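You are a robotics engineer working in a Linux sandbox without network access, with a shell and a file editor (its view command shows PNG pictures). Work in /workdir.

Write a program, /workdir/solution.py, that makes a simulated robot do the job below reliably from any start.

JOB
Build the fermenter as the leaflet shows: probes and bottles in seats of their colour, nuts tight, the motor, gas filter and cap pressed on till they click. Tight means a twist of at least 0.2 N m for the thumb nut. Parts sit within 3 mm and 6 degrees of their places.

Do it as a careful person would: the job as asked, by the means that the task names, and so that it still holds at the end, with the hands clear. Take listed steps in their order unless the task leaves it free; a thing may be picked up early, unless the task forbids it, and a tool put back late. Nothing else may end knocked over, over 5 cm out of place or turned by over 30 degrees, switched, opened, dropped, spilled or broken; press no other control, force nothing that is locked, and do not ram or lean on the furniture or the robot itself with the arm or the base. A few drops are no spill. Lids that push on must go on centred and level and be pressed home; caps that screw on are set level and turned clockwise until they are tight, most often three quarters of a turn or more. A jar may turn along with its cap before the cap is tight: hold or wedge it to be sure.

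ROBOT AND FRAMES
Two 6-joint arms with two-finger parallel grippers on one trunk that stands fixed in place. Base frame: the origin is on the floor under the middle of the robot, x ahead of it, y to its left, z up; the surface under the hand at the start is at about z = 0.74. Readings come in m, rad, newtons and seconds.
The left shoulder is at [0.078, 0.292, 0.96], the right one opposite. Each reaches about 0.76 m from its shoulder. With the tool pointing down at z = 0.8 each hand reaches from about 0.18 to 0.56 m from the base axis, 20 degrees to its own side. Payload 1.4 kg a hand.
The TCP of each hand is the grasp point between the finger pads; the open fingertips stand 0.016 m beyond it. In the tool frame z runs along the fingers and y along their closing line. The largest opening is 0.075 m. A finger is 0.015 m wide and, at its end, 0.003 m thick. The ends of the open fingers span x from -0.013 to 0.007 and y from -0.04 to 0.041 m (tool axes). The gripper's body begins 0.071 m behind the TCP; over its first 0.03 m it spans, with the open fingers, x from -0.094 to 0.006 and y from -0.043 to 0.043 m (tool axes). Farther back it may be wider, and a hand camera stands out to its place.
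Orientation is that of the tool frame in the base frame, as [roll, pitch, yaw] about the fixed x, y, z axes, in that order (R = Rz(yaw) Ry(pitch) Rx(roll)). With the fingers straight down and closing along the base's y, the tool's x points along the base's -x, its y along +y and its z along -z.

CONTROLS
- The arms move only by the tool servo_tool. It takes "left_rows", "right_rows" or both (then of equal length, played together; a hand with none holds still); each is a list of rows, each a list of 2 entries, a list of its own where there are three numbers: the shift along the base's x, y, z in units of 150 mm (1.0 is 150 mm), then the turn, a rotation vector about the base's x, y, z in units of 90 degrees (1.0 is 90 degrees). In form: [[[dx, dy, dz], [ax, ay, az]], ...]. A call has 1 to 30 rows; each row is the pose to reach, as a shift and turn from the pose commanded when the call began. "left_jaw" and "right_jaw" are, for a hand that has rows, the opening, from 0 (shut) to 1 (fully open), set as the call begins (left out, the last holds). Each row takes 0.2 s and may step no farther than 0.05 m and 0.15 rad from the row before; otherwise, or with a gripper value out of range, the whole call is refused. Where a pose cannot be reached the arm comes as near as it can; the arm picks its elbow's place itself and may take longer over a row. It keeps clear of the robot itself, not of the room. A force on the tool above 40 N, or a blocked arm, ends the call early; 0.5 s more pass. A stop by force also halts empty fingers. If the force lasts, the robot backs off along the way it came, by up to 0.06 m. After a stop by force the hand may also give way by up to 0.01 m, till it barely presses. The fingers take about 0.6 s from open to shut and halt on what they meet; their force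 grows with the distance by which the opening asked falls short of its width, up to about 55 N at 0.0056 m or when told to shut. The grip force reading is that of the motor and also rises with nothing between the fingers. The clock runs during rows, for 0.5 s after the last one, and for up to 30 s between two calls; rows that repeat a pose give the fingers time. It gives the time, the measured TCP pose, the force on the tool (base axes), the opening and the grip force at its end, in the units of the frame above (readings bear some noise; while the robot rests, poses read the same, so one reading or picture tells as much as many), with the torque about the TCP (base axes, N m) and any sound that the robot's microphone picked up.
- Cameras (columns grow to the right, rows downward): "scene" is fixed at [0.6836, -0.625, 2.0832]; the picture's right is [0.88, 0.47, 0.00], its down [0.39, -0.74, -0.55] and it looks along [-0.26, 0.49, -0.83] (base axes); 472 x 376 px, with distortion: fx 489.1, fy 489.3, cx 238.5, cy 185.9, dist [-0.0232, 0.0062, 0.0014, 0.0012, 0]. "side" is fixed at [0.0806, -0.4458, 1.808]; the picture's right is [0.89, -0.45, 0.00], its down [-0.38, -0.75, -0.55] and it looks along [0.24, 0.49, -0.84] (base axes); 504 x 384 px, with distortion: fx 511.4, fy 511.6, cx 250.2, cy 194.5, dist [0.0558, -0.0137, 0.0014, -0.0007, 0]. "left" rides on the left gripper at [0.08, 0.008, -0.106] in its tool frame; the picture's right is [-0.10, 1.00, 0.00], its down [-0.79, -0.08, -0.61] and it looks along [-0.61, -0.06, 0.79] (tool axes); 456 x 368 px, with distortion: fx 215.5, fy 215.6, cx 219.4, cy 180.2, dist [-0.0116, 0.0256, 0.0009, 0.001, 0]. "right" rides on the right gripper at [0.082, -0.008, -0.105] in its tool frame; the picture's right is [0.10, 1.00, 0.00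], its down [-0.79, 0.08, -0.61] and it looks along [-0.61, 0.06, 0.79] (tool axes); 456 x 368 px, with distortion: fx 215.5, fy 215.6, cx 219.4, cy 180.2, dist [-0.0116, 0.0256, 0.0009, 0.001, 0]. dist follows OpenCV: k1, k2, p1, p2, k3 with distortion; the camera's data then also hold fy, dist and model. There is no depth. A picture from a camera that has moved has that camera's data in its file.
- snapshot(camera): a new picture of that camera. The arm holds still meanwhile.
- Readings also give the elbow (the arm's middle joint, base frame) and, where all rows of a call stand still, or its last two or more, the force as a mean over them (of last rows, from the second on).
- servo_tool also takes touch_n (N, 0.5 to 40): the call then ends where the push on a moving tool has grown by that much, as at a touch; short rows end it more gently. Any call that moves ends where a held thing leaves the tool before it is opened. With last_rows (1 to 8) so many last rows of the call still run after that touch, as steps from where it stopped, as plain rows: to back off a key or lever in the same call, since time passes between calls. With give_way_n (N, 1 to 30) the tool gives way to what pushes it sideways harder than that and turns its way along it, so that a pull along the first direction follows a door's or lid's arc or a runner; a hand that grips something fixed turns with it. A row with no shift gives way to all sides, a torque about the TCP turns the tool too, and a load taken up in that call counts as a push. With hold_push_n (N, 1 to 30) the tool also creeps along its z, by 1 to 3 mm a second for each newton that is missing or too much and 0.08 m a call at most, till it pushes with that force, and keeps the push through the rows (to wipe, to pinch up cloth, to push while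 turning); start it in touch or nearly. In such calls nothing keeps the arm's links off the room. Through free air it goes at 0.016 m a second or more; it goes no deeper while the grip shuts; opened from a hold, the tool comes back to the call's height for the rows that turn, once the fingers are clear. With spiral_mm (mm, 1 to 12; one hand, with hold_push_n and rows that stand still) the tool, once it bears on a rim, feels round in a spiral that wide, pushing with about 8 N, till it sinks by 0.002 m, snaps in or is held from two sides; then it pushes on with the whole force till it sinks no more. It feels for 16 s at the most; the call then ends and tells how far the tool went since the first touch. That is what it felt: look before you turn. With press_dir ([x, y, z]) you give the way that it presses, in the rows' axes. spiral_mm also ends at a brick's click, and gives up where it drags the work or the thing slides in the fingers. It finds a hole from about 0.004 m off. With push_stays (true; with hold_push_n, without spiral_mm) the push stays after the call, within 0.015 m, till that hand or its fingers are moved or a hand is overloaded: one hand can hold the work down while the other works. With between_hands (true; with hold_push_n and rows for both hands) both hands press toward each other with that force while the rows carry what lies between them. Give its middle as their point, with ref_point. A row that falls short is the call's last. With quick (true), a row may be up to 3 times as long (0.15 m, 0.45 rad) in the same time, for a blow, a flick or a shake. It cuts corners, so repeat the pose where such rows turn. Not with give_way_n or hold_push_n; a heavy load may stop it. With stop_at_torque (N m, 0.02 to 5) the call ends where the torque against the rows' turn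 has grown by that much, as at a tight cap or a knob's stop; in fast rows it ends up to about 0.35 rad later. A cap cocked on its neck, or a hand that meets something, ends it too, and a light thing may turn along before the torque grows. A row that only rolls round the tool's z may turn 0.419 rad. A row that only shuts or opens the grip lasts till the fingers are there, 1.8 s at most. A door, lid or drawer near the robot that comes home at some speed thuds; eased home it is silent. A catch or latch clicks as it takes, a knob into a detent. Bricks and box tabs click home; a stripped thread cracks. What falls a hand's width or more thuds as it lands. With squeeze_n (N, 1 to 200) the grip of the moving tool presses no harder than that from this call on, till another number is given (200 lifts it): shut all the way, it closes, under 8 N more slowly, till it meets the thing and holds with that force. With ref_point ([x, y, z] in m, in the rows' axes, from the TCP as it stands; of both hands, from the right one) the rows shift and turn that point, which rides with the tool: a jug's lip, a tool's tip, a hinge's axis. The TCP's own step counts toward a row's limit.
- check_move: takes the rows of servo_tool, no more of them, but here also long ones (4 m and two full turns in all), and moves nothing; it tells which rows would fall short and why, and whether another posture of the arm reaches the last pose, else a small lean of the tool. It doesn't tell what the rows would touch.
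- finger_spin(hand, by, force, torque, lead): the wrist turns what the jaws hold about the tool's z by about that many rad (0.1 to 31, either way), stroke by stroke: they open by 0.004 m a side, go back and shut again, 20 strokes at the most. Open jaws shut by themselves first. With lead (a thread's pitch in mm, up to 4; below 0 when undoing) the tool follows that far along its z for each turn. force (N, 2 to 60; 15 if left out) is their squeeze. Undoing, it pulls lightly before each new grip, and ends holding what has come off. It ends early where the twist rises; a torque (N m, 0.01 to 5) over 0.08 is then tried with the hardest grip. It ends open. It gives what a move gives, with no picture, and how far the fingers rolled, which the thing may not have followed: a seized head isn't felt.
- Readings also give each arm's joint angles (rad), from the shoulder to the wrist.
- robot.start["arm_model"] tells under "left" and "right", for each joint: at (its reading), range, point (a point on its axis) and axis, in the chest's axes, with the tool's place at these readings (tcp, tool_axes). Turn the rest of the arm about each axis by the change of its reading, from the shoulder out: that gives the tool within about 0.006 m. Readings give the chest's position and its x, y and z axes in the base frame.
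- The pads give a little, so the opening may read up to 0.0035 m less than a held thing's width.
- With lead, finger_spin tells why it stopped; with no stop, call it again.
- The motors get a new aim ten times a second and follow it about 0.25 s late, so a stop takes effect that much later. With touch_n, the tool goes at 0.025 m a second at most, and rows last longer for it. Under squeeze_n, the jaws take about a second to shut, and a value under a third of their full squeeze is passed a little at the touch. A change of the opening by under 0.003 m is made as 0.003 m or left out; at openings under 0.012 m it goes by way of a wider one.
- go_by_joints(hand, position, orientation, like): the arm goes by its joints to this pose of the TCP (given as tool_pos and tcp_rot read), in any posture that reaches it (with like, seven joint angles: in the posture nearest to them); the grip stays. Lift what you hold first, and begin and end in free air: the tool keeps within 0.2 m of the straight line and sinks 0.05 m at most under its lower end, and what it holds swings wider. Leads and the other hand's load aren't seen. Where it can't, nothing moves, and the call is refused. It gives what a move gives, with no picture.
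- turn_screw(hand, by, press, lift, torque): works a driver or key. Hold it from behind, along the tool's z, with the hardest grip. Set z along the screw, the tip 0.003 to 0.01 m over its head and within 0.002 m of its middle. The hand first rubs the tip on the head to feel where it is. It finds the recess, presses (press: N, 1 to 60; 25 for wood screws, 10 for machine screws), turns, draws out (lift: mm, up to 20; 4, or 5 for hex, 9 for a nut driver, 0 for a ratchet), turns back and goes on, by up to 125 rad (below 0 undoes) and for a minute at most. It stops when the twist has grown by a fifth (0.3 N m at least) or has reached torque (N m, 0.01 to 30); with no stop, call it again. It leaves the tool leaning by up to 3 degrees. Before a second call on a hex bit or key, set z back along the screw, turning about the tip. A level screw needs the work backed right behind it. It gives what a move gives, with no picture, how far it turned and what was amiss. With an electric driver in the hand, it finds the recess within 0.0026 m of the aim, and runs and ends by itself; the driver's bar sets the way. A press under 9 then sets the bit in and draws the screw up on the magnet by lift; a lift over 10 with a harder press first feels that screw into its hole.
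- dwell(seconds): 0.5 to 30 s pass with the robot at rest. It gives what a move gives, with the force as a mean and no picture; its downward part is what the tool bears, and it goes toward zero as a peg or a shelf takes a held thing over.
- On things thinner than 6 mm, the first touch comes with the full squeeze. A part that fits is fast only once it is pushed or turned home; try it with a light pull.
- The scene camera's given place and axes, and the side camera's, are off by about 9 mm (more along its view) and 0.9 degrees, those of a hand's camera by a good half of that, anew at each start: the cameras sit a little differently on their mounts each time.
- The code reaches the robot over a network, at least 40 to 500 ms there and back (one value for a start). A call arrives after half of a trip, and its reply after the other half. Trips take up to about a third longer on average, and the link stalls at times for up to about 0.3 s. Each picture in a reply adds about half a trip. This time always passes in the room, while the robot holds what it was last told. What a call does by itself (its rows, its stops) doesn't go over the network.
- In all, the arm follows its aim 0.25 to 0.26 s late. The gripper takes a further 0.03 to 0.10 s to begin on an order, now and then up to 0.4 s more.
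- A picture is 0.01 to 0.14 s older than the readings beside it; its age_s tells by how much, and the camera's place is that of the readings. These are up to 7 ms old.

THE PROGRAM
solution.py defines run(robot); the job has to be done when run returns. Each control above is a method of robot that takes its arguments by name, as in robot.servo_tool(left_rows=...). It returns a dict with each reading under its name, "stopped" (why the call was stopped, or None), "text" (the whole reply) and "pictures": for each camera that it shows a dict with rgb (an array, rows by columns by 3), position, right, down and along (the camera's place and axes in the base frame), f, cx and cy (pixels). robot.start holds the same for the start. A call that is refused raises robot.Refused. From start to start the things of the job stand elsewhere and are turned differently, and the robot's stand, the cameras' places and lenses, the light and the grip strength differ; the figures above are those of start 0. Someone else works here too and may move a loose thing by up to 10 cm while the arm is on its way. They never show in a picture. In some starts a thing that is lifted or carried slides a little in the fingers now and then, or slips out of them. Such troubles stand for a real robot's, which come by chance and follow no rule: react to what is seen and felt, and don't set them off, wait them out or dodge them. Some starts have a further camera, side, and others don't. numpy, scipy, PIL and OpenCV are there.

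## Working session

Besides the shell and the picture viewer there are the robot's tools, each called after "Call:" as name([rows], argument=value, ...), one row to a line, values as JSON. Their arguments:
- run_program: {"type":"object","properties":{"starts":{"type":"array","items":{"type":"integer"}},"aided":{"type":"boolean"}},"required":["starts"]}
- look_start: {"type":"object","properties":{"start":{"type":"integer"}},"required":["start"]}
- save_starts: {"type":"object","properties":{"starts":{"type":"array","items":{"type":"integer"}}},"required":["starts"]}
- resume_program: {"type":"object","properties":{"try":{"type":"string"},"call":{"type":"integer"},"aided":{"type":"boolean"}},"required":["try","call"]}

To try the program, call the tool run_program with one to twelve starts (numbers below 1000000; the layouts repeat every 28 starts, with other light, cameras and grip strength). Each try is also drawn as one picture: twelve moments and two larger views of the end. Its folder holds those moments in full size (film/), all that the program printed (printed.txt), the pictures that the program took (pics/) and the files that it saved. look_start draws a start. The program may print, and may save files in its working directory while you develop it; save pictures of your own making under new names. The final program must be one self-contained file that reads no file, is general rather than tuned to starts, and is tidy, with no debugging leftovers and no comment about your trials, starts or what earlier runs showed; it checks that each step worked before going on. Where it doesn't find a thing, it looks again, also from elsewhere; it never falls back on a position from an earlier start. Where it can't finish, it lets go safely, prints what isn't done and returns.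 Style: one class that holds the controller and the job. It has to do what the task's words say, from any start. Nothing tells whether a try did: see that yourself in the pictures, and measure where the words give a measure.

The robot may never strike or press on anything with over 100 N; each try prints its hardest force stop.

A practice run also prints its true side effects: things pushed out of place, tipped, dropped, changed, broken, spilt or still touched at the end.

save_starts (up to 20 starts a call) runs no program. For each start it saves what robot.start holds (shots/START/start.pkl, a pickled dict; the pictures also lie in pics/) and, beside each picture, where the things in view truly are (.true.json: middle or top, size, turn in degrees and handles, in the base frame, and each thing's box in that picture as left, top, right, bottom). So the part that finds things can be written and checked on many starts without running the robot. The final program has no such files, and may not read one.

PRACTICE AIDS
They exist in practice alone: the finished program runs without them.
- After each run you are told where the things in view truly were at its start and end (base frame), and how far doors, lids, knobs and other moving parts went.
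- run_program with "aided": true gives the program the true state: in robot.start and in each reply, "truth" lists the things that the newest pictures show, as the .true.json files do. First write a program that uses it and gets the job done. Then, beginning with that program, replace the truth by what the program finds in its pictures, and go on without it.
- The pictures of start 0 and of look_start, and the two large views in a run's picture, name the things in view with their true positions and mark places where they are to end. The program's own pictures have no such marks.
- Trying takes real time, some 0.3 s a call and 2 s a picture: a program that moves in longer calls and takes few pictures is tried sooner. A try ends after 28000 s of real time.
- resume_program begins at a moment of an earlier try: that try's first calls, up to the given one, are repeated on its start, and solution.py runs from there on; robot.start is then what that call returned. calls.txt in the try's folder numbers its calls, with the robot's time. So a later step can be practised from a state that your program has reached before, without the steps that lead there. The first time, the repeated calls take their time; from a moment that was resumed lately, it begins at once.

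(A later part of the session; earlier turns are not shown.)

```bash
cd /workdir && cat src/i_job.py
```

```text
    # ------------------------------------------------------------ planning

    def named(self, name):
        return next(thing for thing in self.things if thing.name == name)

    def home_berth(self, thing):
        part = thing.part
        return make_berth(self.named(part.parent), pose(part.seat), part.gates, part.clear, home=True)

    def final_frame(self, thing):
        return self.final_frame(self.named(thing.part.parent)) @ pose(thing.part.seat) if thing.part else frame_of(thing)

    def rack_berths(self, thing):
        taken = [other.local[1, 3] for other in self.parts if other.known and other.parent is self.rack]
        holes = [hole * MM for hole in ([WIDE_HOLE] if thing.name == "stirrer" else RACK_HOLES)]
        gates = [(height, RACK_TOP * MM) for height, _ in thing.part.gates]
        return [make_berth(self.rack, pose((0, hole, RACK_TOP * MM - thing.part.hangs)), gates)
                for hole in holes if all(abs(hole - y) > 20 * MM for y in taken)]

    def table_berths(self, thing, reliefs, attitude=np.eye(4)):
        """Free places on the table: some between the arms and some near the thing."""
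        seats = self.random.uniform((-0.2, -0.6, 0), (0.2, 0.55, 0), (1500, 3))
        spots, radius = apply(frame_of(self.base), seats), length(apply(attitude, thing.shape.skin)[:, :2]).max()
        rim = np.array([(*polar(radius * share, angle), 0) for share in (0.5, 1) for angle in range(0, 360, 30)])
        free = heights_at(reliefs[..., -1], spots[:, None] + rim).max(1) < TABLE_Z + MM
        free &= spots[:, 0] - radius > 0.2
        shared = np.max([length(spots - arm.chain.points[0]) for arm in self.arms], 0)
        berths = []
        for distance, count in ((shared, 10), (length(spots - frame_of(thing)[:3, 3]), 6)):
            for _ in range(count):
                if free.any():
                    seat = seats[np.where(free, distance, np.inf).argmin()]
                    free &= length(seats - seat) > 0.04
                    berths.append(make_berth(self.base, pose(seat, UP * self.random.uniform(1.6, 4.7)) @ attitude))
        return berths

    def handling_costs(self, arm, frames, holds, rise, opening, reliefs):
        """The cost of holding a part at a pose and above it, for each hold and each of some poses."""
        tools = (frames @ holds[:, None]).reshape(-1, 4, 4)
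        costs = np.where((tools[:, 2, 2] < 0.05) & (abs(tools[:, 2, 1]) < 0.45), 0, np.inf)
        for lift in (rise, 0, rise / 2):
            left = np.flatnonzero(np.isfinite(costs))
            if len(left):
                here = self.awkwardness(arm, lifted(tools[left], lift), opening, reliefs)
                costs[left] = np.maximum(costs[left], here)
        return costs.reshape(len(holds), len(frames))

    def berthing_costs(self, arm, thing, berth, holds, reliefs, width=None):
        part = thing.part
        spins, drop = SPINS[:1] if berth.home and part.keyed else SPINS, part.drop * berth.home
        return self.handling_costs(arm, raised(frame_of(berth), drop) @ hinge(UP, spins), holds, berth.rise - drop,
                                   (width or part.width) + part.release, reliefs)

    def rise_from_rest(self, thing):
        """How far a thing has to be lifted to come clear of where it rests."""
        if thing.parent is self.rack:
            return thing.part.hangs + 12 * MM
        home = self.home_berth(thing)
        if home.parent.known and length(self.place_in(home, thing)[:2]) < 10 * MM:
            return home.rise
        return 30 * MM

    def takings(self, thing, frame, rise, reliefs, waist=None, cramped=False):
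        """For each arm and hold, the least cost of taking a thing at a pose, and the turn about it that does so.
        In a cramped place the fingers open less, and may come at a small thing aslant."""
        part = thing.part
        (holds, drawbacks), (pinch, width) = grips(part, is_upright(frame), waist), waist or (part.pinch, part.width)
        spins = np.arange(0, 360, 360 if part.keyed else 7.5 if cramped else 15)
        rolls = np.arange(-24, 25, 8) if cramped and thing.shape.reach < 30 * MM else [0]
        spins, rolls = np.transpose(list(itertools.product(spins, rolls)))
        turns = hinge(UP, spins * DEG) @ hinge((1, 0, 0), rolls * DEG, UP * pinch)
        opening = width + (min(part.spare, 9 * MM) if cramped else part.spare)
        costs = np.array([self.handling_costs(arm, frame @ turns, holds, rise, opening, reliefs) for arm in self.arms])
        costs += drawbacks[:, None] + np.square(rolls / 12) + 2 * cramped
        costs += self.whim * (1 + np.cos(3 * spins * DEG + self.random.uniform(0, 2 * np.pi, (2, 1, 1))))
        return Record(holds=holds, costs=costs.min(2), cost=costs.min(initial=np.inf), turns=turns[costs.argmin(2)],
                      width=width, opening=opening)

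    def takings_from_rest(self, thing, reliefs, waist=None):
        if any(arm.held is thing for arm in self.arms):
            costs = np.array([[0 if arm.held else np.inf] for arm in self.arms])
            return Record(holds=inverse(thing.local)[None], costs=costs, cost=0, turns=hinge(UP, np.zeros((2, 1))),
                          width=thing.width, opening=None)
        place = thing, frame_of(thing), self.rise_from_rest(thing), reliefs, waist
        roomy = self.takings(*place)
        return roomy.cost >= DETOUR_COST and cheapest([roomy, self.takings(*place, cramped=True)]) or roomy

    def best_move(self, thing, takings, berth, reliefs, *further):
        costs = takings.costs.copy()
        for (arm, cost), stop in itertools.product(zip(self.arms, costs), [berth, *further]):
            left = np.isfinite(cost)
            if left.any():
                cost[left] += self.berthing_costs(arm, thing, stop, takings.holds[left], reliefs, takings.width).min(1)
        side, hold = np.unravel_index(costs.argmin(), costs.shape)
        return Record(cost=costs.min(), arm=self.arms[side], hold=takings.turns[side, hold] @ takings.holds[hold],
                      width=takings.width, opening=takings.opening, berth=berth)

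    def plan(self, thing):
        """The arm, the hold and the berth for a thing's next move: home, or where it can be taken anew."""
        reliefs = self.reliefs(thing)
        takings = self.takings_from_rest(thing, reliefs)
        best = self.best_move(thing, takings, self.home_berth(thing), reliefs)
        best = self.plan_detour(thing, takings, reliefs, best)
        fallen = takings.opening and not is_upright(frame_of(thing)) and not thing.part.wall
        if fallen and (takings.cost > 2 * DETOUR_COST or best.cost == np.inf):
            others = [self.takings_from_rest(thing, reliefs, waist) for waist in waists(thing.shape)]
            for takings in sorted(others, key=lambda takings: takings.cost)[:2]:
                best = self.plan_detour(thing, takings, reliefs, best)
        return best

    def plan_detour(self, thing, takings, reliefs, best):
        """Betters a move, if it can, by one that leaves the thing in the rack or on the table, more upright."""
        part, home, uprightness = thing.part, self.home_berth(thing), frame_of(thing)[2, 2]
        attitudes = [np.eye(4), *part.lies[:1], resting(thing.shape, -20), *part.lies[-1:]]
        least = takings.cost + DETOUR_COST + 2
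        for attitude in attitudes[:1 + (uprightness < 0.9) + 2 * (uprightness < -0.5)]:
            if best.cost <= least:
                break
            stands = is_upright(attitude)
            holds = grips(part, stands)[0]
            onward = np.array([self.berthing_costs(arm, thing, home, holds, reliefs).min(1) for arm in self.arms])
            if not stands:
                detours = np.where(holds[:, 2, 2] < -0.5, 3, 6) - 3 * min(attitude[2, 2], 0)
                onward = np.minimum(onward, DETOUR_COST * detours)
            berths = self.rack_berths(thing) if part.hangs and stands else self.table_berths(thing, reliefs, attitude)
            for berth in berths:
                if best.cost < least + onward.min():
                    break
                move = self.best_move(thing, takings, berth, reliefs)
                if move.cost < best.cost:
                    anew = self.takings(thing, frame_of(berth), berth.rise, reliefs)
                    move.cost += DETOUR_COST + min((anew.costs + onward).min(), 15 * DETOUR_COST)
                    best = cheapest([best, move])
        return best

    def plan_ahead(self, thing):
        """A move out of a place where the growing fermenter would keep the hands from a thing, if that pays."""
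        later = self.reliefs(thing, self.parts[:self.parts.index(thing)])
        staying = self.takings_from_rest(thing, later).costs.min()
        if staying < 2 * DETOUR_COST:
            return None
        reliefs = self.reliefs(thing)
        takings = self.takings_from_rest(thing, reliefs)
        if not takings.costs.min() + DETOUR_COST < staying:
            return None
        moves = [self.best_move(thing, takings, berth, reliefs) for berth in self.table_berths(thing, reliefs)]
        for move in moves:
            move.cost += self.takings(thing, frame_of(move.berth), move.berth.rise, later).costs.min()
        return cheapest(move for move in moves if move.cost < staying)

    def plan_fishing(self, nut):
        """A move that sets the tip of a probe into the bore of a nut, and the berth to which it then draws the nut."""
        reliefs, frame, ends = self.reliefs(nut), frame_of(nut), []
        for distance, angle in itertools.product((0.05, 0.08, 0.12, 0.17), range(0, 360, 20)):
            end = pose((*polar(distance, angle), 0)) @ frame
            if heights_at(reliefs[..., 4], np.linspace(frame, end, 20)[3:, :3, 3]).max() < TABLE_Z + MM:
                berth = make_berth(None, pose((*end[:2, 3], TABLE_Z + 6 * MM)))
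                ends.append(Record(berth=berth, cost=self.takings(nut, end, RUNG, reliefs).costs.min() + 40 * distance))
        bore = make_berth(None, pose((*frame[:2, 3], TABLE_Z + 6 * MM)), [(0, TABLE_Z + nut.shape.height)])
        bore.parent, bore.local = nut, inverse(frame) @ bore.local
        moves = []
        for probe in (thing for thing in map(self.named, ("yellow probe", "black tube")) if thing.known):
            reliefs = self.reliefs(probe)
            takings = self.takings_from_rest(probe, reliefs)
            for end in sorted(ends, key=lambda end: end.cost)[:6]:
                move = self.best_move(probe, takings, bore, reliefs, end.berth)
                moves.append(Record(probe=probe, move=move, end=end.berth, cost=move.cost + end.cost))
        return cheapest(moves)

    # ------------------------------------------------------------ taking and putting

    def take(self, thing, move):
        arm, part, rise = move.arm, thing.part, self.rise_from_rest(thing)

        def goal(lift=0.0):
            return lifted(frame_of(thing) @ move.hold, lift)

        over = self.height_over(thing, goal()) + 14 * MM
        self.travel(arm, goal(over + 22 * MM), move.opening)
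        self.look(arm)
        thing.doubted = thing.missed
        require(not thing.missed, "it is not where it was")
        self.check_reach(arm, goal(), 3 * MM)
        if move.opening < move.width + 10 * MM:
            self.slide(arm, goal(over + 3 * MM))
            self.look(arm)
            self.steer(arm, lambda tool: aside_and_above(tool, goal())[:2], 0.7 * MM)
        self.descend(arm, goal(), MM)
        self.set_jaws(arm, 0, SQUEEZE)
        thing.width = move.width
        require(self.is_gripped(arm, thing) and arm.opening < move.width + 3 * MM, "the fingers missed it")
        slip = pose(-PINCH) @ inverse(frame_of(arm.tool)) @ goal() @ pose(PINCH)
        pinch = pose(PINCH + slip[:3, 3] * (1, 0, 1), rotation_vector(slip) * (0, 1, 0))
        grip, rest = move.hold @ pose(PINCH), make_berth(thing.parent, thing.local)
        sway = doubt(0, (0, 60 * part.sways, 0), pose(UP * part.hangs / 2, grip[:3, :3]))
        self.attach(thing, arm.tool, pinch @ inverse(grip), doubt(0.7, (25, 8 if part.sways else 25, 25), grip) + sway)
        arm.held, thing.play = thing, doubt((3, 0.5, 3), (30, 90, 30), grip)
        self.lift(arm, rest, rise)

    def descend(self, arm, goal, tolerance):
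        """Takes the open fingers down to a pose, exactly."""
        def excess():
            return aside_and_above(frame_of(arm.tool), goal)[2]

        self.slide(arm, goal, 7 * MM)
        if abs(excess()) > 1.8 * MM:
            self.dip(arm, PINCH, excess())
        if excess() > 6 * MM:
            self.snags.append(goal)
            raise RuntimeError("the hand met something")
        self.steer(arm, lambda tool: aside_and_above(tool, goal)[:2], tolerance)
        if abs(excess()) > 2.5 * MM:
            self.dip(arm, PINCH, excess())

    def lift(self, arm, rest, rise):
        """Lifts what was just gripped, with its foot through the rack's hole or out from under the trunk if need
        be. If it catches, it is left where it rests."""
        thing, part = arm.held, arm.held.part
        outward = np.clip(0.18 - apply(frame_of(thing), thing.shape.skin)[:, 0].min(), 0, 0.06)
        clear, entry = pose((outward, 0, rise)) @ frame_of(arm.tool), part.hangs - part.foot - RACK_PLATE * MM
        exits = (self.enter(arm, rest, part.foot, entry, trial, -1) for trial in range(len(TRIALS)))
        if rest.parent is not self.rack or not part.foot or any(exits):
            self.slide(arm, clear, 15 * MM, free=False)
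        if clear[2, 3] - frame_of(arm.tool)[2, 3] > 16 * MM:
            self.lower(arm, rest, 0)
            self.let_go(arm, rest)
            raise RuntimeError("it catches on something")
        self.check_hold(arm)

    def height_over(self, thing, tool):
        return apply(frame_of(thing), thing.shape.skin)[:, 2].max() - apply(tool, PINCH)[2]

    def is_gripped(self, arm, thing):
        return arm.opening > max(thing.width - 5 * MM, MM)

    def check_hold(self, arm):
        """Sees that a thing is still held and how it sits in the fingers, even if it has slid or swung far."""
        thing = arm.held
        require(self.is_gripped(arm, thing), "it slipped out of the fingers")
        view = self.look(arm)
        if thing.missed:
            slips = self.random.normal(0, (8 * MM, MM, 8 * MM, 0.15, 0.6, 0.15), (80, 6)) * np.c_[0:1:80j]
            holds = [pose(PINCH + slip[:3], slip[3:]) @ pose(-PINCH) @ thing.local for slip in slips]
            others = self.scene(view, thing)
            fits = [fit_shape(view, thing.shape, frame_of(arm.tool) @ hold, thing.play, others) for hold in holds]
            scores = [fit.support * fit.evidence / (fit.evidence + 4) for fit in fits]
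            require(scores[0] > 0.17 or max(scores) > 0.45, "it does not show in the fingers as it should")
            if max(scores) > max(scores[0] + 0.2, 0.45):
                best = np.argmax(scores)
                self.attach(thing, arm.tool, holds[best] @ pose(*fits[best].move.reshape(2, 3)), thing.play / 4)
< truncated lines 252-355 >
...s no harm."""
        for push in np.linspace(0, force, int(force / 9) + 2)[1:]:
            if not self.clicked:
                ways = np.linalg.solve(joint_rates(arm.chain, arm.joints, PINCH).T, (0, 0, -1, 0, 0, 0))
                aim = self.aims_for(arm, arm.joints, np.clip(ways, -1, 1), push)
                with contextlib.suppress(RuntimeError):
                    self.play(arm, [*np.linspace(arm.aim, aim, 4)[1:], aim])
        self.play(arm, [arm.joints])

    def let_go(self, arm, berth):
        thing, part = arm.held, arm.held.part
        fall = self.place_in(berth, thing)[2] if berth.home and part.drop else 0
        local = inverse(frame_of(berth.parent)) @ raised(frame_of(thing), -fall)
        if not berth.gates:
            local = pose((*local[:2, 3], berth.local[2, 3]), berth.local[:3, :3]) @ hinge(UP, berth.spin)
        self.set_jaws(arm, arm.opening + part.release)
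        arm.held, thing.placed = None, berth.home
        thing.play = doubt(3, (30, 30, 30 * part.keyed), pose(UP * part.pinch))
        self.attach(thing, berth.parent, local, thing.play / 4)
        if berth.parent.part:
            self.covariance[berth.parent.slot, berth.parent.slot] += doubt((0.5, 0.5, 0.1), 1)
        self.slide(arm, lifted(frame_of(arm.tool), self.height_over(thing, frame_of(arm.tool)) + 35 * MM), free=False)
        self.look(arm)
        thing.doubted = not berth.home and not (thing.seen and is_upright(local))
        if thing.missed and not berth.home:
            self.lose(thing)

    def stow(self, arm):
        """Puts what a hand holds away, in the rack or else on the table."""
        thing, part, reliefs = arm.held, arm.held.part, self.reliefs()
        attitudes = [*part.lies, np.eye(4)] if part.hangs else [np.eye(4), *part.lies]
        choices = [self.rack_berths(thing)] if part.hangs and not thing.missed else []
        for berths in choices + [self.table_berths(thing, reliefs, attitude) for attitude in attitudes]:
            takings = self.takings_from_rest(thing, reliefs)
            move = cheapest(self.best_move(thing, takings, berth, reliefs) for berth in berths)
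            with contextlib.suppress(RuntimeError):
                if move and self.is_gripped(arm, thing):
                    return self.put(arm, move.berth)
            require(arm.held, f"the hand met something over the {thing.name}")
        raise RuntimeError(f"there is no place for the {thing.name}")

    # ------------------------------------------------------------ the nuts

    def fish(self, nut):
        """Draws a nut that no hand can get at into the open, with the tip of a probe in its bore."""
        fishing = self.plan_fishing(nut)
        require(fishing, "no hand can get at it")
        probe, arm, bore, end = fishing.probe, fishing.move.arm, fishing.move.berth, fishing.end
        self.take(probe, fishing.move)
        self.bring(arm, bore)
        self.check_hold(arm)
        self.thread(arm, bore, lambda: True)
        self.dip(arm, probe.local[:3, 3], self.place_in(bore, probe)[2])
        end.spin = SPINS[(self.spin_costs(arm, end) + 8 * abs(wrap(SPINS - bore.spin))).argmin()]
        self.slide(arm, self.tool_over(end, probe, 0), 6 * MM, free=False)
        drawn = pose((*self.place_in(bore, probe)[:2], 0)) @ frame_of(nut)
        self.attach(nut, self.base, inverse(frame_of(self.base)) @ drawn, doubt((3, 3, 0.3), 1))
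        self.slide(arm, raised(frame_of(arm.tool), bore.rise), free=False)
        self.check_hold(arm)
        self.stow(arm)
        self.lose(nut)

    def plan_stroke(self, nut):
        """The arm, the hold and a long clockwise run of spins by which a nut can be turned."""
        holds, drawbacks = grips(nut.part, True)
        reliefs, strokes, counts = self.reliefs(nut), [], np.arange(1, 13)
        for arm in self.arms:
            for hold, drawback, costs in zip(holds, drawbacks,
                                             self.berthing_costs(arm, nut, self.home_berth(nut), holds, reliefs)):
                for first, spin in enumerate(SPINS):
                    cost = np.maximum.accumulate(np.roll(costs, -first))[counts] + drawback / 2 + 60 / counts
                    sweep = SPINS[counts[cost.argmin()]]
                    strokes.append(Record(cost=cost.min() + arm.parked, arm=arm, hold=hold, middle=spin + sweep / 2,
                                          sweep=sweep))
        require(cheapest(strokes), "no arm can turn it")
        return cheapest(strokes)

    def turn(self, arm, tools, opening=None, **options):
        """Sets the fingers, if an opening is given, then sweeps quickly through some tool poses."""
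        path = self.joints_for(arm, tools)
        aims = self.aims_for(arm, path, np.clip(np.gradient(path, axis=0) / 0.0008, -1, 1))
        pause = [self.aims_for(arm, arm.joints)] * (0 if opening is None else 2)
        self.play(arm, [*pause, *aims, aims[-1], aims[-1]], opening, quick=True, **options)

    def screw(self, nut, turns, pace, squeeze):
        """Turns a nut clockwise stroke by stroke, feeling its twist after each angle of pace. Returns whether it
        became tight: the twist, of which the wrist's friction makes up to 0.1 N m, is high or stays fairly high."""
        stroke, berth = self.plan_stroke(nut), self.home_berth(nut)
        arm, opening = stroke.arm, nut.part.width + 12 * MM
        strokes = int(np.ceil(2 * np.pi * turns / stroke.sweep))
        first, last = stroke.middle + np.pi * turns / strokes * np.array([1, -1])

        def tools(start, end):
            spins = np.linspace(start, end, int(abs(end - start) / 0.36) + 2)
            return raised(frame_of(berth), self.place_in(berth, nut)[2]) @ hinge(UP, spins) @ stroke.hold

        self.travel(arm, raised(tools(first, last)[0], 30 * MM), opening)
        self.look(arm)
        self.slide(arm, tools(first, last)[0], 7 * MM)
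        spin, twists, tight = first, [0], False
        while strokes and not tight:
            if spin == last:
                self.turn(arm, tools(last, first), opening, squeeze_n=200)
                spin = first
            end = spin - pace if spin - last > 1.4 * pace else last
            self.turn(arm, tools(spin, end), 0 if spin == first else None, squeeze_n=squeeze)
            nut.local = raised(nut.local, THREAD_PITCH * (end - spin) / (2 * np.pi))
            twists.append(arm.moment[2])
            tight = twists[-1] > TIGHT_TWIST or sum(twist > SLIPPING_TWIST for twist in twists[-8:]) > 5
            spin, strokes = end, strokes - (end == last)
            pace = 0.18 if twists[-1] > 0.16 and pace < 1 else pace
        self.set_jaws(arm, opening)
        self.slide(arm, raised(frame_of(arm.tool), 30 * MM), free=False)
        self.covariance[nut.slot, nut.slot] += doubt((0.3, 0.3, 2), 5)
        self.look(arm)
        return tight

    def run_down(self, nut):
        """Runs a nut down till it nearly meets the head, which one tight nut alone would tip."""
        for _ in range(4):
            gap = self.place_in(self.home_berth(nut), nut)[2] + THREAD_LENGTH
            if gap < 2 * MM:
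                return
            self.screw(nut, min(gap, THREAD_LENGTH) / THREAD_PITCH - 0.35, np.inf, 15)
        raise RuntimeError("it does not run down its thread")

    def tighten(self, nuts):
        """Tightens the nuts in turn, and once more since each eases the others."""
        for pace, nut in itertools.product((0.45, 0.18), nuts):
            require(self.screw(nut, 3, pace, SQUEEZE), "it does not get tight")

    # ------------------------------------------------------------ the job

    def lose(self, thing):
        self.attach(thing, self.base, inverse(frame_of(self.base)) @ frame_of(thing), 0)
        thing.known = False

    def recover(self, thing, afresh):
        """Gets the hands clear after a mishap and sees whether a thing is still held, still in its place, or lost.
        One that is held oddly, or is to be taken afresh, is put down."""
        for arm in self.arms:
            if arm.held and not self.is_gripped(arm, arm.held):
                self.lose(arm.held)
                arm.held = None
            if not arm.parked and not arm.held:
                self.withdraw(arm, thing)
            if not arm.parked:
                self.look(arm)
                if thing.known and not thing.seen and not thing.placed and not arm.held:
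                    self.lose(thing)
            if arm.held and (afresh or arm.held is not thing or thing.missed):
                self.stow(arm)

    def withdraw(self, arm, thing=None):
        """Opens a hand a little and lifts it off a thing."""
        self.set_jaws(arm, min(arm.opening + 5 * MM, FULL_OPENING))
        rungs = self.ladder(arm, frame_of(arm.tool), arm.opening, self.reliefs(thing))[0]
        self.glide(arm, rungs[:3], 20 * MM, free=False)

    def persist(self, thing, action):
        """Does something to a thing. Whenever it goes wrong, starts over from what the cameras show, a little
        differently each time."""
        for attempt in range(ATTEMPTS):
            self.whim = max(attempt - 1, 0) / 2
            try:
                if attempt:
                    self.recover(thing, attempt % 2 == 0)
                return action(thing)
            except self.troubles as trouble:
                print(f"{thing.name}: {trouble}")
        raise RuntimeError(f"gave up on the {thing.name}")

    def carry(self, thing, move):
        if not move.arm.held:
            self.take(thing, move)
        self.put(move.arm, move.berth)

    def set_aside(self, thing):
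        if thing.doubted or not thing.known:
            self.search(thing)
        move = self.plan_ahead(thing)
        if move:
            self.carry(thing, move)
        for arm in self.arms:
            if arm.held:
                self.stow(arm)

    def sits_home(self, thing):
        home = self.home_berth(thing)
        place = inverse(frame_of(home)) @ frame_of(thing)
        miss = apply(place - np.eye(4), thing.shape.centre) / (4.5 * MM, 4.5 * MM, max(home.allowance, 4.5 * MM))
        return length(miss) < 1 and place[2, 2] > np.cos(5 * DEG)

    def check_seat(self, thing):
        """Sees whether a part that was felt to go home still sits there now that the fingers are off it."""
        view = None
        for _ in range(3):
            if not thing.seen:
                view = self.inspect(thing, view)
        thing.placed = self.sits_home(thing) and not thing.missed
        if thing.missed:
            self.lose(thing)

    def centre(self, cage):
        """Centres the cage, which slid the last bit by itself, by spreading the fingers in it one way and across."""
        berth, reliefs, narrow = self.home_berth(cage), self.reliefs(), SPREAD_IN_CAGE - 18 * MM
        tilts = np.arange(-10, 36, 5)
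        holds = pose(UP * (cage.shape.height - 8 * MM)) @ pointing(0, tilts * DEG) @ pose(-PINCH)
        costs = np.array([self.handling_costs(arm, frame_of(berth) @ hinge(UP, SPINS), holds, 45 * MM, narrow, reliefs)
                          for arm in self.arms]) + np.square((tilts[:, None] - 8) / 12)
        pairs = costs.min((0, 1)) + np.roll(costs.min((0, 1)), len(SPINS) // 4)
        require(np.isfinite(pairs.min()), "no hand can reach into it")
        for spin in (pairs.argmin(), pairs.argmin() - len(SPINS) // 4):
            side, tilt = np.unravel_index(costs[..., spin].argmin(), costs.shape[:2])
            arm, hold = self.arms[side], hinge(UP, SPINS[spin]) @ holds[tilt]
            self.travel(arm, raised(frame_of(berth) @ hold, 45 * MM), narrow)
            self.look(arm)
            self.descend(arm, frame_of(berth) @ hold, 0.5 * MM)
            self.set_jaws(arm, FULL_OPENING, 10)
            spread = arm.opening
            self.set_jaws(arm, narrow)
            self.slide(arm, raised(frame_of(arm.tool), 45 * MM), free=False)
            require(abs(spread - SPREAD_IN_CAGE) < 5.5 * MM, "the fingers do not feel it around them")
        self.attach(cage, berth.parent, berth.local, doubt(0.7, 5))

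    def bring_home(self, thing):
        for _ in range(6):
            if thing.doubted or not thing.known:
                self.search(thing)
                thing.placed = self.sits_home(thing) and not thing.part.clicks
            if thing.placed:
                return
            move = self.plan(thing)
            if np.isfinite(move.cost):
                self.carry(thing, move)
            else:
                require(thing.name == "nut" and abs(frame_of(thing)[2, 2]) > 0.9, "no arm can bring it to its place")
                self.fish(thing)
            if thing.placed and not thing.part.clicks and not thing.part.drop:
                self.check_seat(thing)
        require(thing.placed, "it does not sit in its place")

    def fit(self, thing):
        self.bring_home(thing)
        if thing.name == "cage":
            self.centre(thing)
        if thing.name == "nut":
            self.run_down(thing)
            nuts = [other for other in self.parts if other.name == "nut"]
            if thing is nuts[-1]:
                self.tighten(nuts)
        thing.done = True

    def prepare(self):
        for arm in self.arms:
            tool = frame_of(arm.tool)
            if tool[2, 3] < 0.98:
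                self.slide(arm, raised(tool, 0.99 - tool[2, 3]), 25 * MM)
        for arm in self.arms:
            self.calibrate(arm)
        self.locate(self.rack)
        self.locate(self.leaflet)
        self.survey(self.things, frame_of(self.base)[:3, 3], (0.33, 0.62), 6, 20)

    def assemble(self):
        for thing in self.parts:
            if thing.name in ("vessel", "head") and not thing.done:
                for other in self.parts[self.parts.index(thing) + 1:]:
                    if other.known and other.parent is self.base:
                        self.persist(other, self.set_aside)
            self.persist(thing, self.fit)

    def retire(self):
        """Puts down whatever is still held and takes both hands clear."""
        for arm in sorted(self.arms, key=lambda arm: not arm.held):
            for _ in range(3):
                with contextlib.suppress(*self.troubles):
                    if arm.held and self.is_gripped(arm, arm.held):
                        self.stow(arm)
            with contextlib.suppress(*self.troubles):
                if arm.held:
                    self.lose(arm.held)
                    arm.held = None
                if not arm.parked:
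                    self.withdraw(arm)
                    self.park(arm)

    def build(self):
        try:
            self.prepare()
            self.assemble()
        except self.troubles as trouble:
            print(f"Stopped: {trouble}")
        self.retire()
        undone = [thing.name for thing in self.parts if not thing.done]
        print("Not done: " + ", ".join(undone) if undone else "The fermenter is built.")


def run(robot):
    Builder(robot).build()
```

```bash
cd /workdir && sed -n 248,358p src/i_job.py
```

```text
            require(scores[0] > 0.17 or max(scores) > 0.45, "it does not show in the fingers as it should")
            if max(scores) > max(scores[0] + 0.2, 0.45):
                best = np.argmax(scores)
                self.attach(thing, arm.tool, holds[best] @ pose(*fits[best].move.reshape(2, 3)), thing.play / 4)
                self.observe(arm, view, thing)

    def put(self, arm, berth):
        self.bring(arm, berth)
        if berth.gates:
            self.check_hold(arm)
            self.thread(arm, berth, lambda: self.seat(arm, berth))
        else:
            self.look(arm)
            self.seat(arm, berth)
        self.let_go(arm, berth)

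    def spin_costs(self, arm, berth):
        """The cost of each spin at which the held part can be set into a berth, with some allowance for its hold."""
        holds = np.array([raised(inverse(arm.held.local), lift) for lift in (0, 3 * MM)])
        costs = self.berthing_costs(arm, arm.held, berth, holds, self.reliefs()).min(0)
        require(np.isfinite(costs.min()), "it can't be put there as it is held")
        return costs

    def bring(self, arm, berth):
        berth.spin, self.clicked = SPINS[self.spin_costs(arm, berth).argmin()], False
        self.travel(arm, self.tool_over(berth, arm.held, berth.rise))

    def thread(self, arm, berth, finish):
        """Takes the held part through the gates of a berth, the last one again and again till a finish succeeds."""
        for gate in berth.gates:
            entries = (self.enter(arm, berth, *gate, trial) for trial in range(len(TRIALS)))
            require(any(entered and (gate is not berth.gates[-1] or finish()) for entered in entries),
                    "it would not go in")

    def tool_over(self, berth, thing, lift):
        return raised(frame_of(berth), lift) @ hinge(UP, berth.spin) @ inverse(thing.local)

    def place_in(self, berth, thing):
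        return (frame_of(thing) - frame_of(berth))[:3, 3]

    def enter(self, arm, berth, height, entry, trial, way=1):
        """Tries to get the held part down (or up) through a narrow place. The wrist aims it, in later trials a
        little aside or for the height at which it was felt to stop. Then the shoulder alone dips it, since the
        other joints stick exactly where they are."""
        thing = arm.held
        keyed, spot = berth.home and thing.part.keyed, apply(thing.local, UP * height)
        aside, contact = TRIALS[trial] * (1 + self.whim % 1.5), entry + way * berth.felt * (trial % 2)

        def miss(tool):
            place = inverse(frame_of(berth)) @ tool @ thing.local
            sweep = joint_rates(arm.chain, arm.joints, spot)[SHOULDER, :3] @ frame_of(berth)[:3, :3]
            landing = apply(place, UP * height) - sweep * (place[2, 3] - contact) / sweep[2]
            return np.r_[landing[:2] - aside, [0.08 * rotation_vector(place)[2]] * keyed]

        def gap():
            return way * (self.place_in(berth, thing)[2] - entry)

        require(frame_of(thing)[2, 2] > np.cos(20 * DEG), "it has turned in the fingers")
        if not 0 < gap() < 25 * MM or frame_of(thing)[2, 2] < np.cos(3.5 * DEG):
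            self.slide(arm, self.tool_over(berth, thing, entry + way * 11 * MM), free=False)
        for tolerance in (2 * MM, 3.5 * MM):
            depth = way * (gap() - 5 * MM - max(berth.felt, 0))
            if abs(depth) > tolerance:
                self.dip(arm, spot, depth - 2.5 * MM * (depth < 0))
        if way > 0 and trial % 3 < 2 - (trial > 2):
            self.steer(arm, miss, 1.2 * MM, WRIST[:2 + keyed])
            self.check_hold(arm)
        self.steer(arm, miss, thing.part.aim, WRIST[:2 + keyed])
        self.dip(arm, spot, way * (gap() + 7 * MM))
        berth.felt = np.clip(gap() + MM, -4 * MM, 4 * MM)
        return gap() < -2.5 * MM

    def dip(self, arm, spot, depth):
        """Lowers a point of the tool by the shoulder alone."""
        change = -depth / joint_rates(arm.chain, arm.joints, spot)[SHOULDER, 2] * np.eye(6)[SHOULDER]
        shares = np.r_[np.linspace(0, 1, int(abs(depth) / (4 * MM)) + 2)[1:], 1, 1]
        self.play(arm, self.aims_for(arm, arm.joints, np.sign(change)) + np.outer(shares, change))

    def lower(self, arm, berth, lift):
        """Slides the held part down to a lift over a berth, in stages too short for the soft arm to press hard
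        on anything. Returns whether the part kept up."""
        height, stage = self.place_in(berth, arm.held)[2], 14 * MM
        while height > lift:
            height, stage = height - stage if height - stage > lift + 5 * MM else lift, 28 * MM
            goal = self.tool_over(berth, arm.held, height)
            self.slide(arm, goal, 8 * MM, free=False)
            if length(apply(frame_of(arm.tool) - goal, PINCH)) > 9 * MM:
                return False
        return True

    def seat(self, arm, berth):
        """Takes the held part all the way down. Returns whether it got there, and clicked if it should."""
        thing, part = arm.held, arm.held.part
        drop, loose, clicks = (part.drop, part.loose, part.clicks) if berth.home else (0, False, False)
        if not self.lower(arm, berth, drop or 5 * MM * loose):
            return False
        if loose:
            self.check_hold(arm)
            self.steer(arm, lambda tool: (tool @ thing.local - frame_of(berth))[:2, 3], 0.7 * MM)
            if drop:
                return True
            self.slide(arm, raised(frame_of(arm.tool), -self.place_in(berth, thing)[2]), 2 * MM, free=False)
        self.press(arm, FIRM_PUSH if clicks else LIGHT_PUSH if berth.gates else 1.5)
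        return self.clicked if clicks else self.place_in(berth, thing)[2] < berth.allowance

    def press(self, arm, force):
        """Pushes the held part straight down, harder each time, up to a force or a click. The soft arm has to
        be aimed so far beyond the part that the robot may take it for blocked, which does no harm."""
        for push in np.linspace(0, force, int(force / 9) + 2)[1:]:
            if not self.clicked:
                ways = np.linalg.solve(joint_rates(arm.chain, arm.joints, PINCH).T, (0, 0, -1, 0, 0, 0))
```

```bash
cd /workdir && cat src/a_head.py src/e_parts.py
```

```text
"""Builds the bench fermenter with two soft, imprecise arms.

Every part is known by its shape. The hand cameras fit these shapes to the edges in their
pictures; one Kalman filter turns the fits into the places of the parts, the way a part
sits in the fingers, and the errors of the arms and the cameras.
"""
import contextlib
import itertools
from types import SimpleNamespace as Record

import cv2
import numpy as np
from numpy.linalg import inv as inverse
from scipy.spatial import ConvexHull
from scipy.spatial.transform import Rotation

MM = 1e-3
DEG = np.pi / 180
TABLE_Z = 0.74
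HANDS = ("left", "right")
UP = np.array([0.0, 0.0, 1.0])


# ---------------------------------------------------------------- the hand

FULL_OPENING = 75 * MM
PINCH = np.array([-2.5, 0, 4]) * MM
CROWDING_COST = np.array([0, 0.3, 1, 3, 8, 20, 500])
WOBBLE = doubt(0.5, 2)
RUNG = 30 * MM
RUNGS = np.array([pose(UP * RUNG)] + [pose((*polar(10 * MM, angle), RUNG)) for angle in range(0, 360, 60)])
DETOUR_COST = 7
CALLS_IN_STEP = 12
ATTEMPTS = 8
SPINS = np.arange(0, 360, 15) * DEG
TRIALS = np.array([(0, 0)] * 2 + [polar(0.55 * np.sqrt(k), 137.5 * k) for k in range(1, 11)]) * MM
TRUNK_MIDDLE, TRUNK_GUARD = (0, 0, 0.828), (0.169, 0.456, 0.036)
TRUNK_VEIL = make_shape(blocks=[(box(-85, 167, -454, 454, 55, 121), "void")])
FLOOR_VEIL = make_shape(blocks=[(box(-400, -210, -1000, 1000, -1, 0), "unknown")])
CAMERA_BODY = np.array([(x, y, z) for x, y, z in np.mgrid[-14:15:7, -14:15:7, -28:1:7].reshape(3, -1).T
                        if y == -14 or z == 0 or abs(x) == y == 14]) * MM
SIGHT_LINE = np.linspace((70, 0, -88), (18, 0, -8), 9) * MM


def pointing(heading, tilt):
    """The attitude of a tool that leans from straight down toward a heading, its camera behind."""
    return hinge(UP, heading) @ hinge((0, 1, 0), np.pi - np.asarray(tilt))


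def lifted(tools, height):
    """Tool poses higher up, in the plane of the fingers; close to the trunk, which overhangs the table, also
    farther out."""
    tools = raised(tools, height)
    tools[..., :2, 3] -= height * tools[..., 2:3, 1] * tools[..., :2, 1]
    tools[..., 0, 3] += np.clip(0.195 - tools[..., 0, 3], 0, 0.6 * height)
    return tools


def aside_and_above(tool, goal):
    """How far the fingers are beside their way down to a goal (x, y), and how far above it."""
    excess = apply(tool - goal, PINCH)[2]
    return np.r_[apply(tool - lifted(goal, max(excess, 0)), PINCH)[:2], excess]


def finger_shape(opening):
    tip = [(6, 0, 14.7), (6, 2.5, 14.7), (-3.3, 0, 16), (-3.3, 2, 16)]
    middle = [(6, 0, -12), (6, 7.3, -12), (-11.2, 0, 9.9), (-11.2, 2.5, 9.9)]
    root = [(6, 0, -50.6), (6, 23.4, -50.6), (-58.8, 0, -60), (-58.8, 22, -60), (6, 0, -60), (6, 23, -60)]
    return make_shape(blocks=[(np.add(corners, (0, opening / MM / 2, 0)) * (1, side, 1), "robot")
                              for corners in (tip + middle, middle + root) for side in (-1, 1)])


def palm_shape(opening):
    inner, outer = opening / MM / 2 - 1, opening / MM / 2 + 25
    return make_shape(blocks=[(box(-94, 7, -48, 48, -100, -52), "void"), (box(-30, 7, inner, outer, -62, -44), "void"),
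                              (box(-30, 7, -outer, -inner, -62, -44), "void")])


def finger_back(z):
    """Where the back of a finger is, in mm along the tool's x, at so many mm along its z."""
    return np.interp(z, (-44, -38, -25, -12, 0, 10, 16), (-94, -68, -43, -29, -18, -11, -3))


def hand_points(opening, camera):
    """Points on the fingers, palm, wrist and camera, each with the share of a margin that it
    should keep above what lies under it."""
    points = []
    for z in (16, 13, 10, 5, 0, -6, -12, -18, -25, -31, -38, -44, -56):
        back, thickness = finger_back(z), np.interp(z, (-50, -12, 16), (23.5, 7.3, 2.3))
        xs = np.linspace(back, 6 if z < 16 else 2, int((6 - back) / 9) + 2)
        points += [(x, side * (opening / MM / 2 + y), z) for x in xs for y in (0, thickness) for side in (-1, 1)]
    points += itertools.product((-94, -60, -27, 6), (-46, -23, 0, 23, 46), (-54, -85))
    points += [(*np.add(polar(40, a), (-44, 0)), z) for a in range(0, 360, 45) for z in range(-120, -281, -32)]
    points += [(x, camera[1, 3] / MM * x / 80, -114) for x in range(10, 75, 8)]
    points = np.vstack([np.array(points) * MM, apply(camera, CAMERA_BODY)])
    return points, np.clip((5 * MM - points[:, 2]) / (50 * MM), 0, 1)


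def sleeve(start, end, radius):
    """Points around a straight link."""
    around = hinge(unit(end - start), np.arange(8) * 45 * DEG)[:, :3, :3] @ unit(np.cross(end - start, UP)) * radius
    return np.vstack([spot + around for spot in np.linspace(start, end, int(length(end - start) / 0.03) + 2)])


def scatter(frames, points):
    """Many points in each of many frames."""
    return points @ frames[:, :3, :3].swapaxes(1, 2) + frames[:, None, :3, 3]


def crowding(reliefs, spots, shares=1.0):
    """For each set of spots, the cost of the narrowest margin around the things that it breaks."""
    broken = spots[..., 2:] < heights_at(reliefs, spots) + np.outer(shares, MARGINS).astype(np.float32)
    return CROWDING_COST[broken.any(1).sum(1)]


# ---------------------------------------------------------------- the parts (mm, degrees, newtons)

POSTS = [polar(77.9, angle) for angle in (0, 110, -110)]
PORTS = {paint: polar(36, 72 * k) for k, paint in enumerate(("red", "green", "blue", "yellow", "black"))}
SEATS = {"orange": (55.3, 110), "blue": (55.3, -110), "black": (-65.8, -112.8)}
RACK_HOLES = 0, -45, -90, -135, -180
WIDE_HOLE, RACK_PLATE = 45, 20
DECK, RACK_TOP, HEAD_TOP, PORT_TOP, BOSS_TOP, POST_TOP = 14.3, 120.3, 10.8, 22, 30, 148.3
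LEVELS = TABLE_Z + np.array([0, DECK, RACK_TOP, 134.6]) * MM


def bottle_shape(paint):
    return make_shape([stack((18, 52.5, "white"), ((18, 11.2), 60.5, "white"), (13.5, 76, paint))])


SHAPES = {
    "robot": make_shape([stack((48, 250, "robot"), at=(60, y), foot=119) for y in (-300, 300)],
                        [(box(-85, 163, -450, 450, 55, 119), "robot")]),
    "leaflet": make_shape(blocks=[([(x, y, z) for x, z in ((0, 5.5), (2, 4), (150.6, 265.5), (152.6, 264))
                                    for y in (-210, 210)], "paper")]),
    "base": make_shape([tube(60.4, 65.7, DECK, 41, "black"), tube(11.2, 15.4, DECK, 34.2, "black", SEATS["black"])]
                       + [tube(18.5, 22.3, DECK, 34.1, paint, SEATS[paint]) for paint in ("orange", "blue")]
                       + [stack((3.9, POST_TOP, "steel"), at=post, foot=DECK) for post in POSTS],
                       [(box(-87.5, 97.3, -135.2, 134.6, 5.3, DECK), "white")]),
    "rack": make_shape([disc(14.6, RACK_TOP, "steel", (0, WIDE_HOLE))],
                       [(box(-24, 24, -206.8, 72.8, 100.3, RACK_TOP), "white"),
                        (box(-24, 24, -206.8, -201.6, 3.7, 100.3), "white"),
                        (box(-24, 24, 67.6, 72.8, 3.7, 100.3), "white"), (box(-34, 34, -206.8, 72.8, 0, 3.7), "white")]),
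    "vessel": make_shape([tube(53.6, 58.1, 96.9, 105, "glass")]),
    "cage": make_shape([tube(43.1, 49.6, 1.5, 2.5, "steel"), tube(43.1, 49.6, 86, 87.6, "steel")]),
    "ring": make_shape([(0, 0, [(59, 0, "red"), (62.8, 0, "red"), (62.8, 16, "red"), (51.9, 16, "red"),
                                (51.9, 10, "maroon"), (59, 10, "maroon"), (59, 0, "maroon")])]),
    "head": make_shape([tube(14.35, 18.85, HEAD_TOP, BOSS_TOP, "steel"), disc(14.35, HEAD_TOP, "void")]
                       + [tube(5.4, 10.35, HEAD_TOP, PORT_TOP, paint, at) for paint, at in PORTS.items()]
                       + [disc(5.4, HEAD_TOP, "void", at) for at in PORTS.values()]
                       + [disc(4.8, HEAD_TOP, "hole", post) for post in POSTS],
                       [([(*np.add(at, polar(radius, angle)), z) for z in (0, HEAD_TOP)
                          for at, radius, step in [((0, 0), 63.9, 10)] + [(post, 13.2, 20) for post in POSTS]
                          for angle in range(0, 360, step)], "steel")]),
    "nut": make_shape([(0, 0, [(r, z, "gold") for r, z in ((4.7, 0), (8.5, 0), (8.5, 8.5), (13.2, 8.5), (13.2, 19),
                                                           (4.7, 19), (4.7, 0))])]),
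    "stirrer": make_shape([stack((8.2, 8.6, "chrome"), (3, 96.5, "chrome"), (13.6, 112.4, "chrome"),
                                 (17.9, 134, "chrome"), (5.7, 144, "gold"))]),
    "yellow probe": make_shape([stack((2.4, 90.5, "steel"), (8.8, 120, "yellow"))]),
    "blue probe": make_shape([stack((4.9, 100.5, "steel"), (8.8, 131.6, "blue"), (4.7, 140, "gold"))]),
    "black tube": make_shape([stack((3, 108.4, "steel"), (8.8, 131.5, "black"), (2.6, 142, "steel"))]),
    "green tube": make_shape([stack((4.6, 17, "steel"), (3, 106.4, "steel"), (8.8, 135.7, "green"),
                                    (2.8, 146, "steel"))]),
    "condenser": make_shape([stack((4.6, 24.3, "steel"), (8.8, 43.4, "red"), (11, 86.4, "steel"),
                                   ((11, 8.9), 89.4, "steel"), (5.9, 100, "steel"))]),
    "motor": make_shape([stack((16, 12.3, "steel"), (19.6, 51.3, "black"), ((19.6, 13.9), 56.8, "black"),
                               (7.9, 57, "steel"))]),
    "cap": make_shape([(0, 0, [(0, 12, "maroon"), (6.3, 12, "maroon"), (6.3, 0, "maroon"), (11.85, 0, "red"),
                               (11.85, 17.2, "red"), (0, 17.2, "red")])]),
    "filter": make_shape([(0, 0, [(0, 0, "white"), (7.8, 0, "white"), (7.8, 14, "white"), (13, 14, "white"),
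                                  (13, 20.5, "white"), (11.1, 24.4, "white"), (7, 24.4, "green"),
                                  (2.1, 24.4, "white"), (2.1, 35, "white"), (0, 35, "white")])]),
    "acid bottle": bottle_shape("orange"),
    "alkali bottle": bottle_shape("blue"),
    "vial": make_shape([stack((10.9, 42, "beige"), ((10.9, 7.5), 48.7, "beige"), (9.3, 64, "black"))]),
}


def resting(shape, slope):
    """The pose, on a level surface, of a shape that touches it with its axis at a slope in degrees."""
    turn = pose(turn=(0, (90 - slope) * DEG, 0))
    return pose((-apply(turn, shape.centre)[0], 0, -apply(turn, shape.points)[:, 2].min())) @ turn


def step(name, parent, seat, gates, pinch, width, wall=0, tilts=(-20, 50), weight=0.2, lies=(), hangs=0,
         foot=0, spare=18, release=7, clear=0, drop=0, aim=0.3, keyed=False, reversible=False, sways=False,
         loose=False, clicks=False):
    """One step of the leaflet.

    seat: where the part's foot ends, in the frame of its parent.
    gates: the narrow places on the way there, as (height on the part, height on the parent).
    pinch, width, wall: the height, thickness and distance from the axis of what the fingers take.
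    tilts: how far the hand may lean against the axis of the standing part.
    lies: the slopes of its axis at which it can rest, other than upright.
    hangs, foot: the height of the collar by which it hangs in the rack, and of a foot that can catch there.
    spare, release: how much wider than the part the fingers open to take it and to let it go.
    clear: a height on the parent that the part has to pass over.
    drop: how far it slides by itself at the end, where the fingers can't follow.
    aim: how exactly it has to meet a gate.
    keyed, reversible: whether it fits one way round only, and whether it is the same upside down.
    sways: whether it is apt to sway about its foot as the fingers close.
    loose, clicks: whether it has to be centred in a wide seat, and whether it has to click.
    """
    return Record(name=name, parent=parent, seat=np.array(seat) * MM, gates=np.array(gates) * MM, pinch=pinch * MM,
                  width=width * MM, wall=wall * MM, tilts=tilts, weight=weight, hangs=hangs * MM, foot=foot * MM,
                  spare=spare * MM, release=release * MM, clear=clear * MM, drop=drop * MM, aim=aim * MM,
                  keyed=keyed, reversible=reversible, sways=sways, loose=loose, clicks=clicks,
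                  lies=[resting(SHAPES[name], slope) for slope in lies])


def probe_step(name, paint, collar, pinch, slope, width=17.6, **others):
    return step(name, "head", (*PORTS[paint], PORT_TOP - collar), [(0, PORT_TOP)], pinch, width, tilts=(-20, 55),
                hangs=collar, lies=[slope], **others)


LEAFLET = [
    step("vessel", "base", (0, 0, DECK), [(0, 41)], 98, 6, wall=55.5, tilts=(-10, 40), weight=3.6, lies=[0],
         clear=POST_TOP, aim=0.8, loose=True),
    step("cage", "vessel", (0, 0, 5), [(0, 105)], 89, 5.5, wall=46.8, tilts=(-10, 55), weight=0.6, lies=[0], drop=25,
         release=4, aim=1.2, reversible=True, loose=True),
    step("ring", "vessel", (0, 0, 93), [(0, 101)], 17, 11, wall=57.4, tilts=(-10, 35)),
    step("head", "base", (0, 0, 123.8), [(0, POST_TOP)], 30, 37.7, tilts=(0, 35), weight=3.3, spare=4.5, release=4.5,
         aim=0.5, keyed=True),
    *[step("nut", "base", (*post, 141.4), [(0, POST_TOP)], 18, 27, lies=[35, 0, -90]) for post in POSTS],
    step("stirrer", "head", (0, 0, BOSS_TOP - 112.4), [(0, BOSS_TOP), (96.5, BOSS_TOP)], 129, 36, weight=0.8,
         hangs=112.4, lies=[4], aim=0.4),
    probe_step("yellow probe", "yellow", 90.5, 115, 4),
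    probe_step("green tube", "green", 106.4, 132, 2.3, foot=17),
    probe_step("black tube", "black", 108.4, 128, 3),
    probe_step("blue probe", "blue", 100.5, 128, 2.2),
    step("motor", "stirrer", (0, 0, 134), [(0, 144)], 42, 39.5, weight=1.0, clicks=True, lies=[0, -90]),
    probe_step("condenser", "red", 24.3, 103, 0, width=11.8, spare=6.5, sways=True),
    step("cap", "condenser", (0, 0, 89.4), [(0, 100)], 16, 23.7, clicks=True, lies=[0, -90]),
    step("filter", "green tube", (0, 0, 135.7), [(0, 146)], 21, 26, clicks=True, lies=[22, 0, -42]),
    step("acid bottle", "base", (*SEATS["orange"], DECK), [(0, 34.1)], 74.5, 27, weight=0.5, lies=[0]),
    step("alkali bottle", "base", (*SEATS["blue"], DECK), [(0, 34.1)], 74.5, 27, weight=0.5, lies=[0]),
    step("vial", "base", (*SEATS["black"], DECK), [(0, 34.1)], 62, 19.5, lies=[0]),
]
SQUEEZE, LIGHT_PUSH, FIRM_PUSH = 40, 3.5, 29
SPREAD_IN_CAGE = 69 * MM
THREAD_PITCH, THREAD_LENGTH = 1.25 * MM, 7.6 * MM
TIGHT_TWIST, SLIPPING_TWIST = 0.4, 0.3
SEARCH_ORDER = ["base", "rack", "leaflet", "condenser", "yellow probe", "green tube", "blue probe", "black tube",
                "ring", "head", "vessel", "cage", "acid bottle", "alkali bottle", "motor", "stirrer", "vial", "filter",
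                "cap", "nut"]


def grips(part, upright, waist=None):
    """The poses of the tool in a part's frame in which it can be held, and the drawback of each."""
    upright = upright or part.wall > 0
    tilts = range(part.tilts[0], part.tilts[1] + 1, 5) if upright else range(-180, 180, 6)
    sides = (-part.wall, part.wall) if part.wall else (0,)
    headings = range(0, 360, 18) if part.keyed else (0,)
    pinch, width = waist or (part.pinch if upright else part.pinch - 3 * MM, part.width)
    choices = list(itertools.product(tilts, (0,) if upright else (0, 4, 8), sides, headings))
    tools = np.array([pose((0, side, pinch)) @ pointing(heading * DEG, tilt * DEG) @ pose(-PINCH - UP * shy * MM)
                      for tilt, shy, side, heading in choices])
    drawbacks = np.array([min(((tilt - 8) / 18) ** 2, 5) + shy / 3 for tilt, shy, _, _ in choices])
    if waist:
        drawbacks += abs(pinch - 0.6 * SHAPES[part.name].height) / (10 * MM) + 40 * MM / width
    x, y, z = np.moveaxis(scatter(inverse(tools), SHAPES[part.name].points) / MM, -1, 0)
    fouled = (x < 7) & (x > finger_back(z) - 1) & (z < np.where(abs(y) > width / MM / 2 + 2.5, 17, -48))
    usable = upright | ~fouled.any(1)
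    return tools[usable], drawbacks[usable]


def waists(shape):
    """Further places at which a turned shape can be held once it has fallen, as (height, width)."""
    r0, z0, r1, z1 = shape.bands[:, 2:6].T
    for height in np.arange(7 * MM, shape.height - 3 * MM, max(shape.height / 10, 6 * MM)):
        yield height, 2 * np.maximum(r0, r1)[abs(z0 + z1 - 2 * height) < abs(z1 - z0) + 12 * MM].max()


def make_berth(parent, local, gates=(), clear=0.0, home=False):
    """A place to put a part, with its gates as (height on the part, lift at which it is met)."""
    gates = [(height, level - height - local[2, 3]) for height, level in gates]
    rise = max(clear - local[2, 3], 10 * MM, *(entry for _, entry in gates)) + 13 * MM
    allowance = min([7 * MM] + [0.42 * entry for _, entry in gates])
    return Record(parent=parent, local=local, gates=gates, rise=rise, allowance=allowance, home=home, spin=0, felt=0)
```

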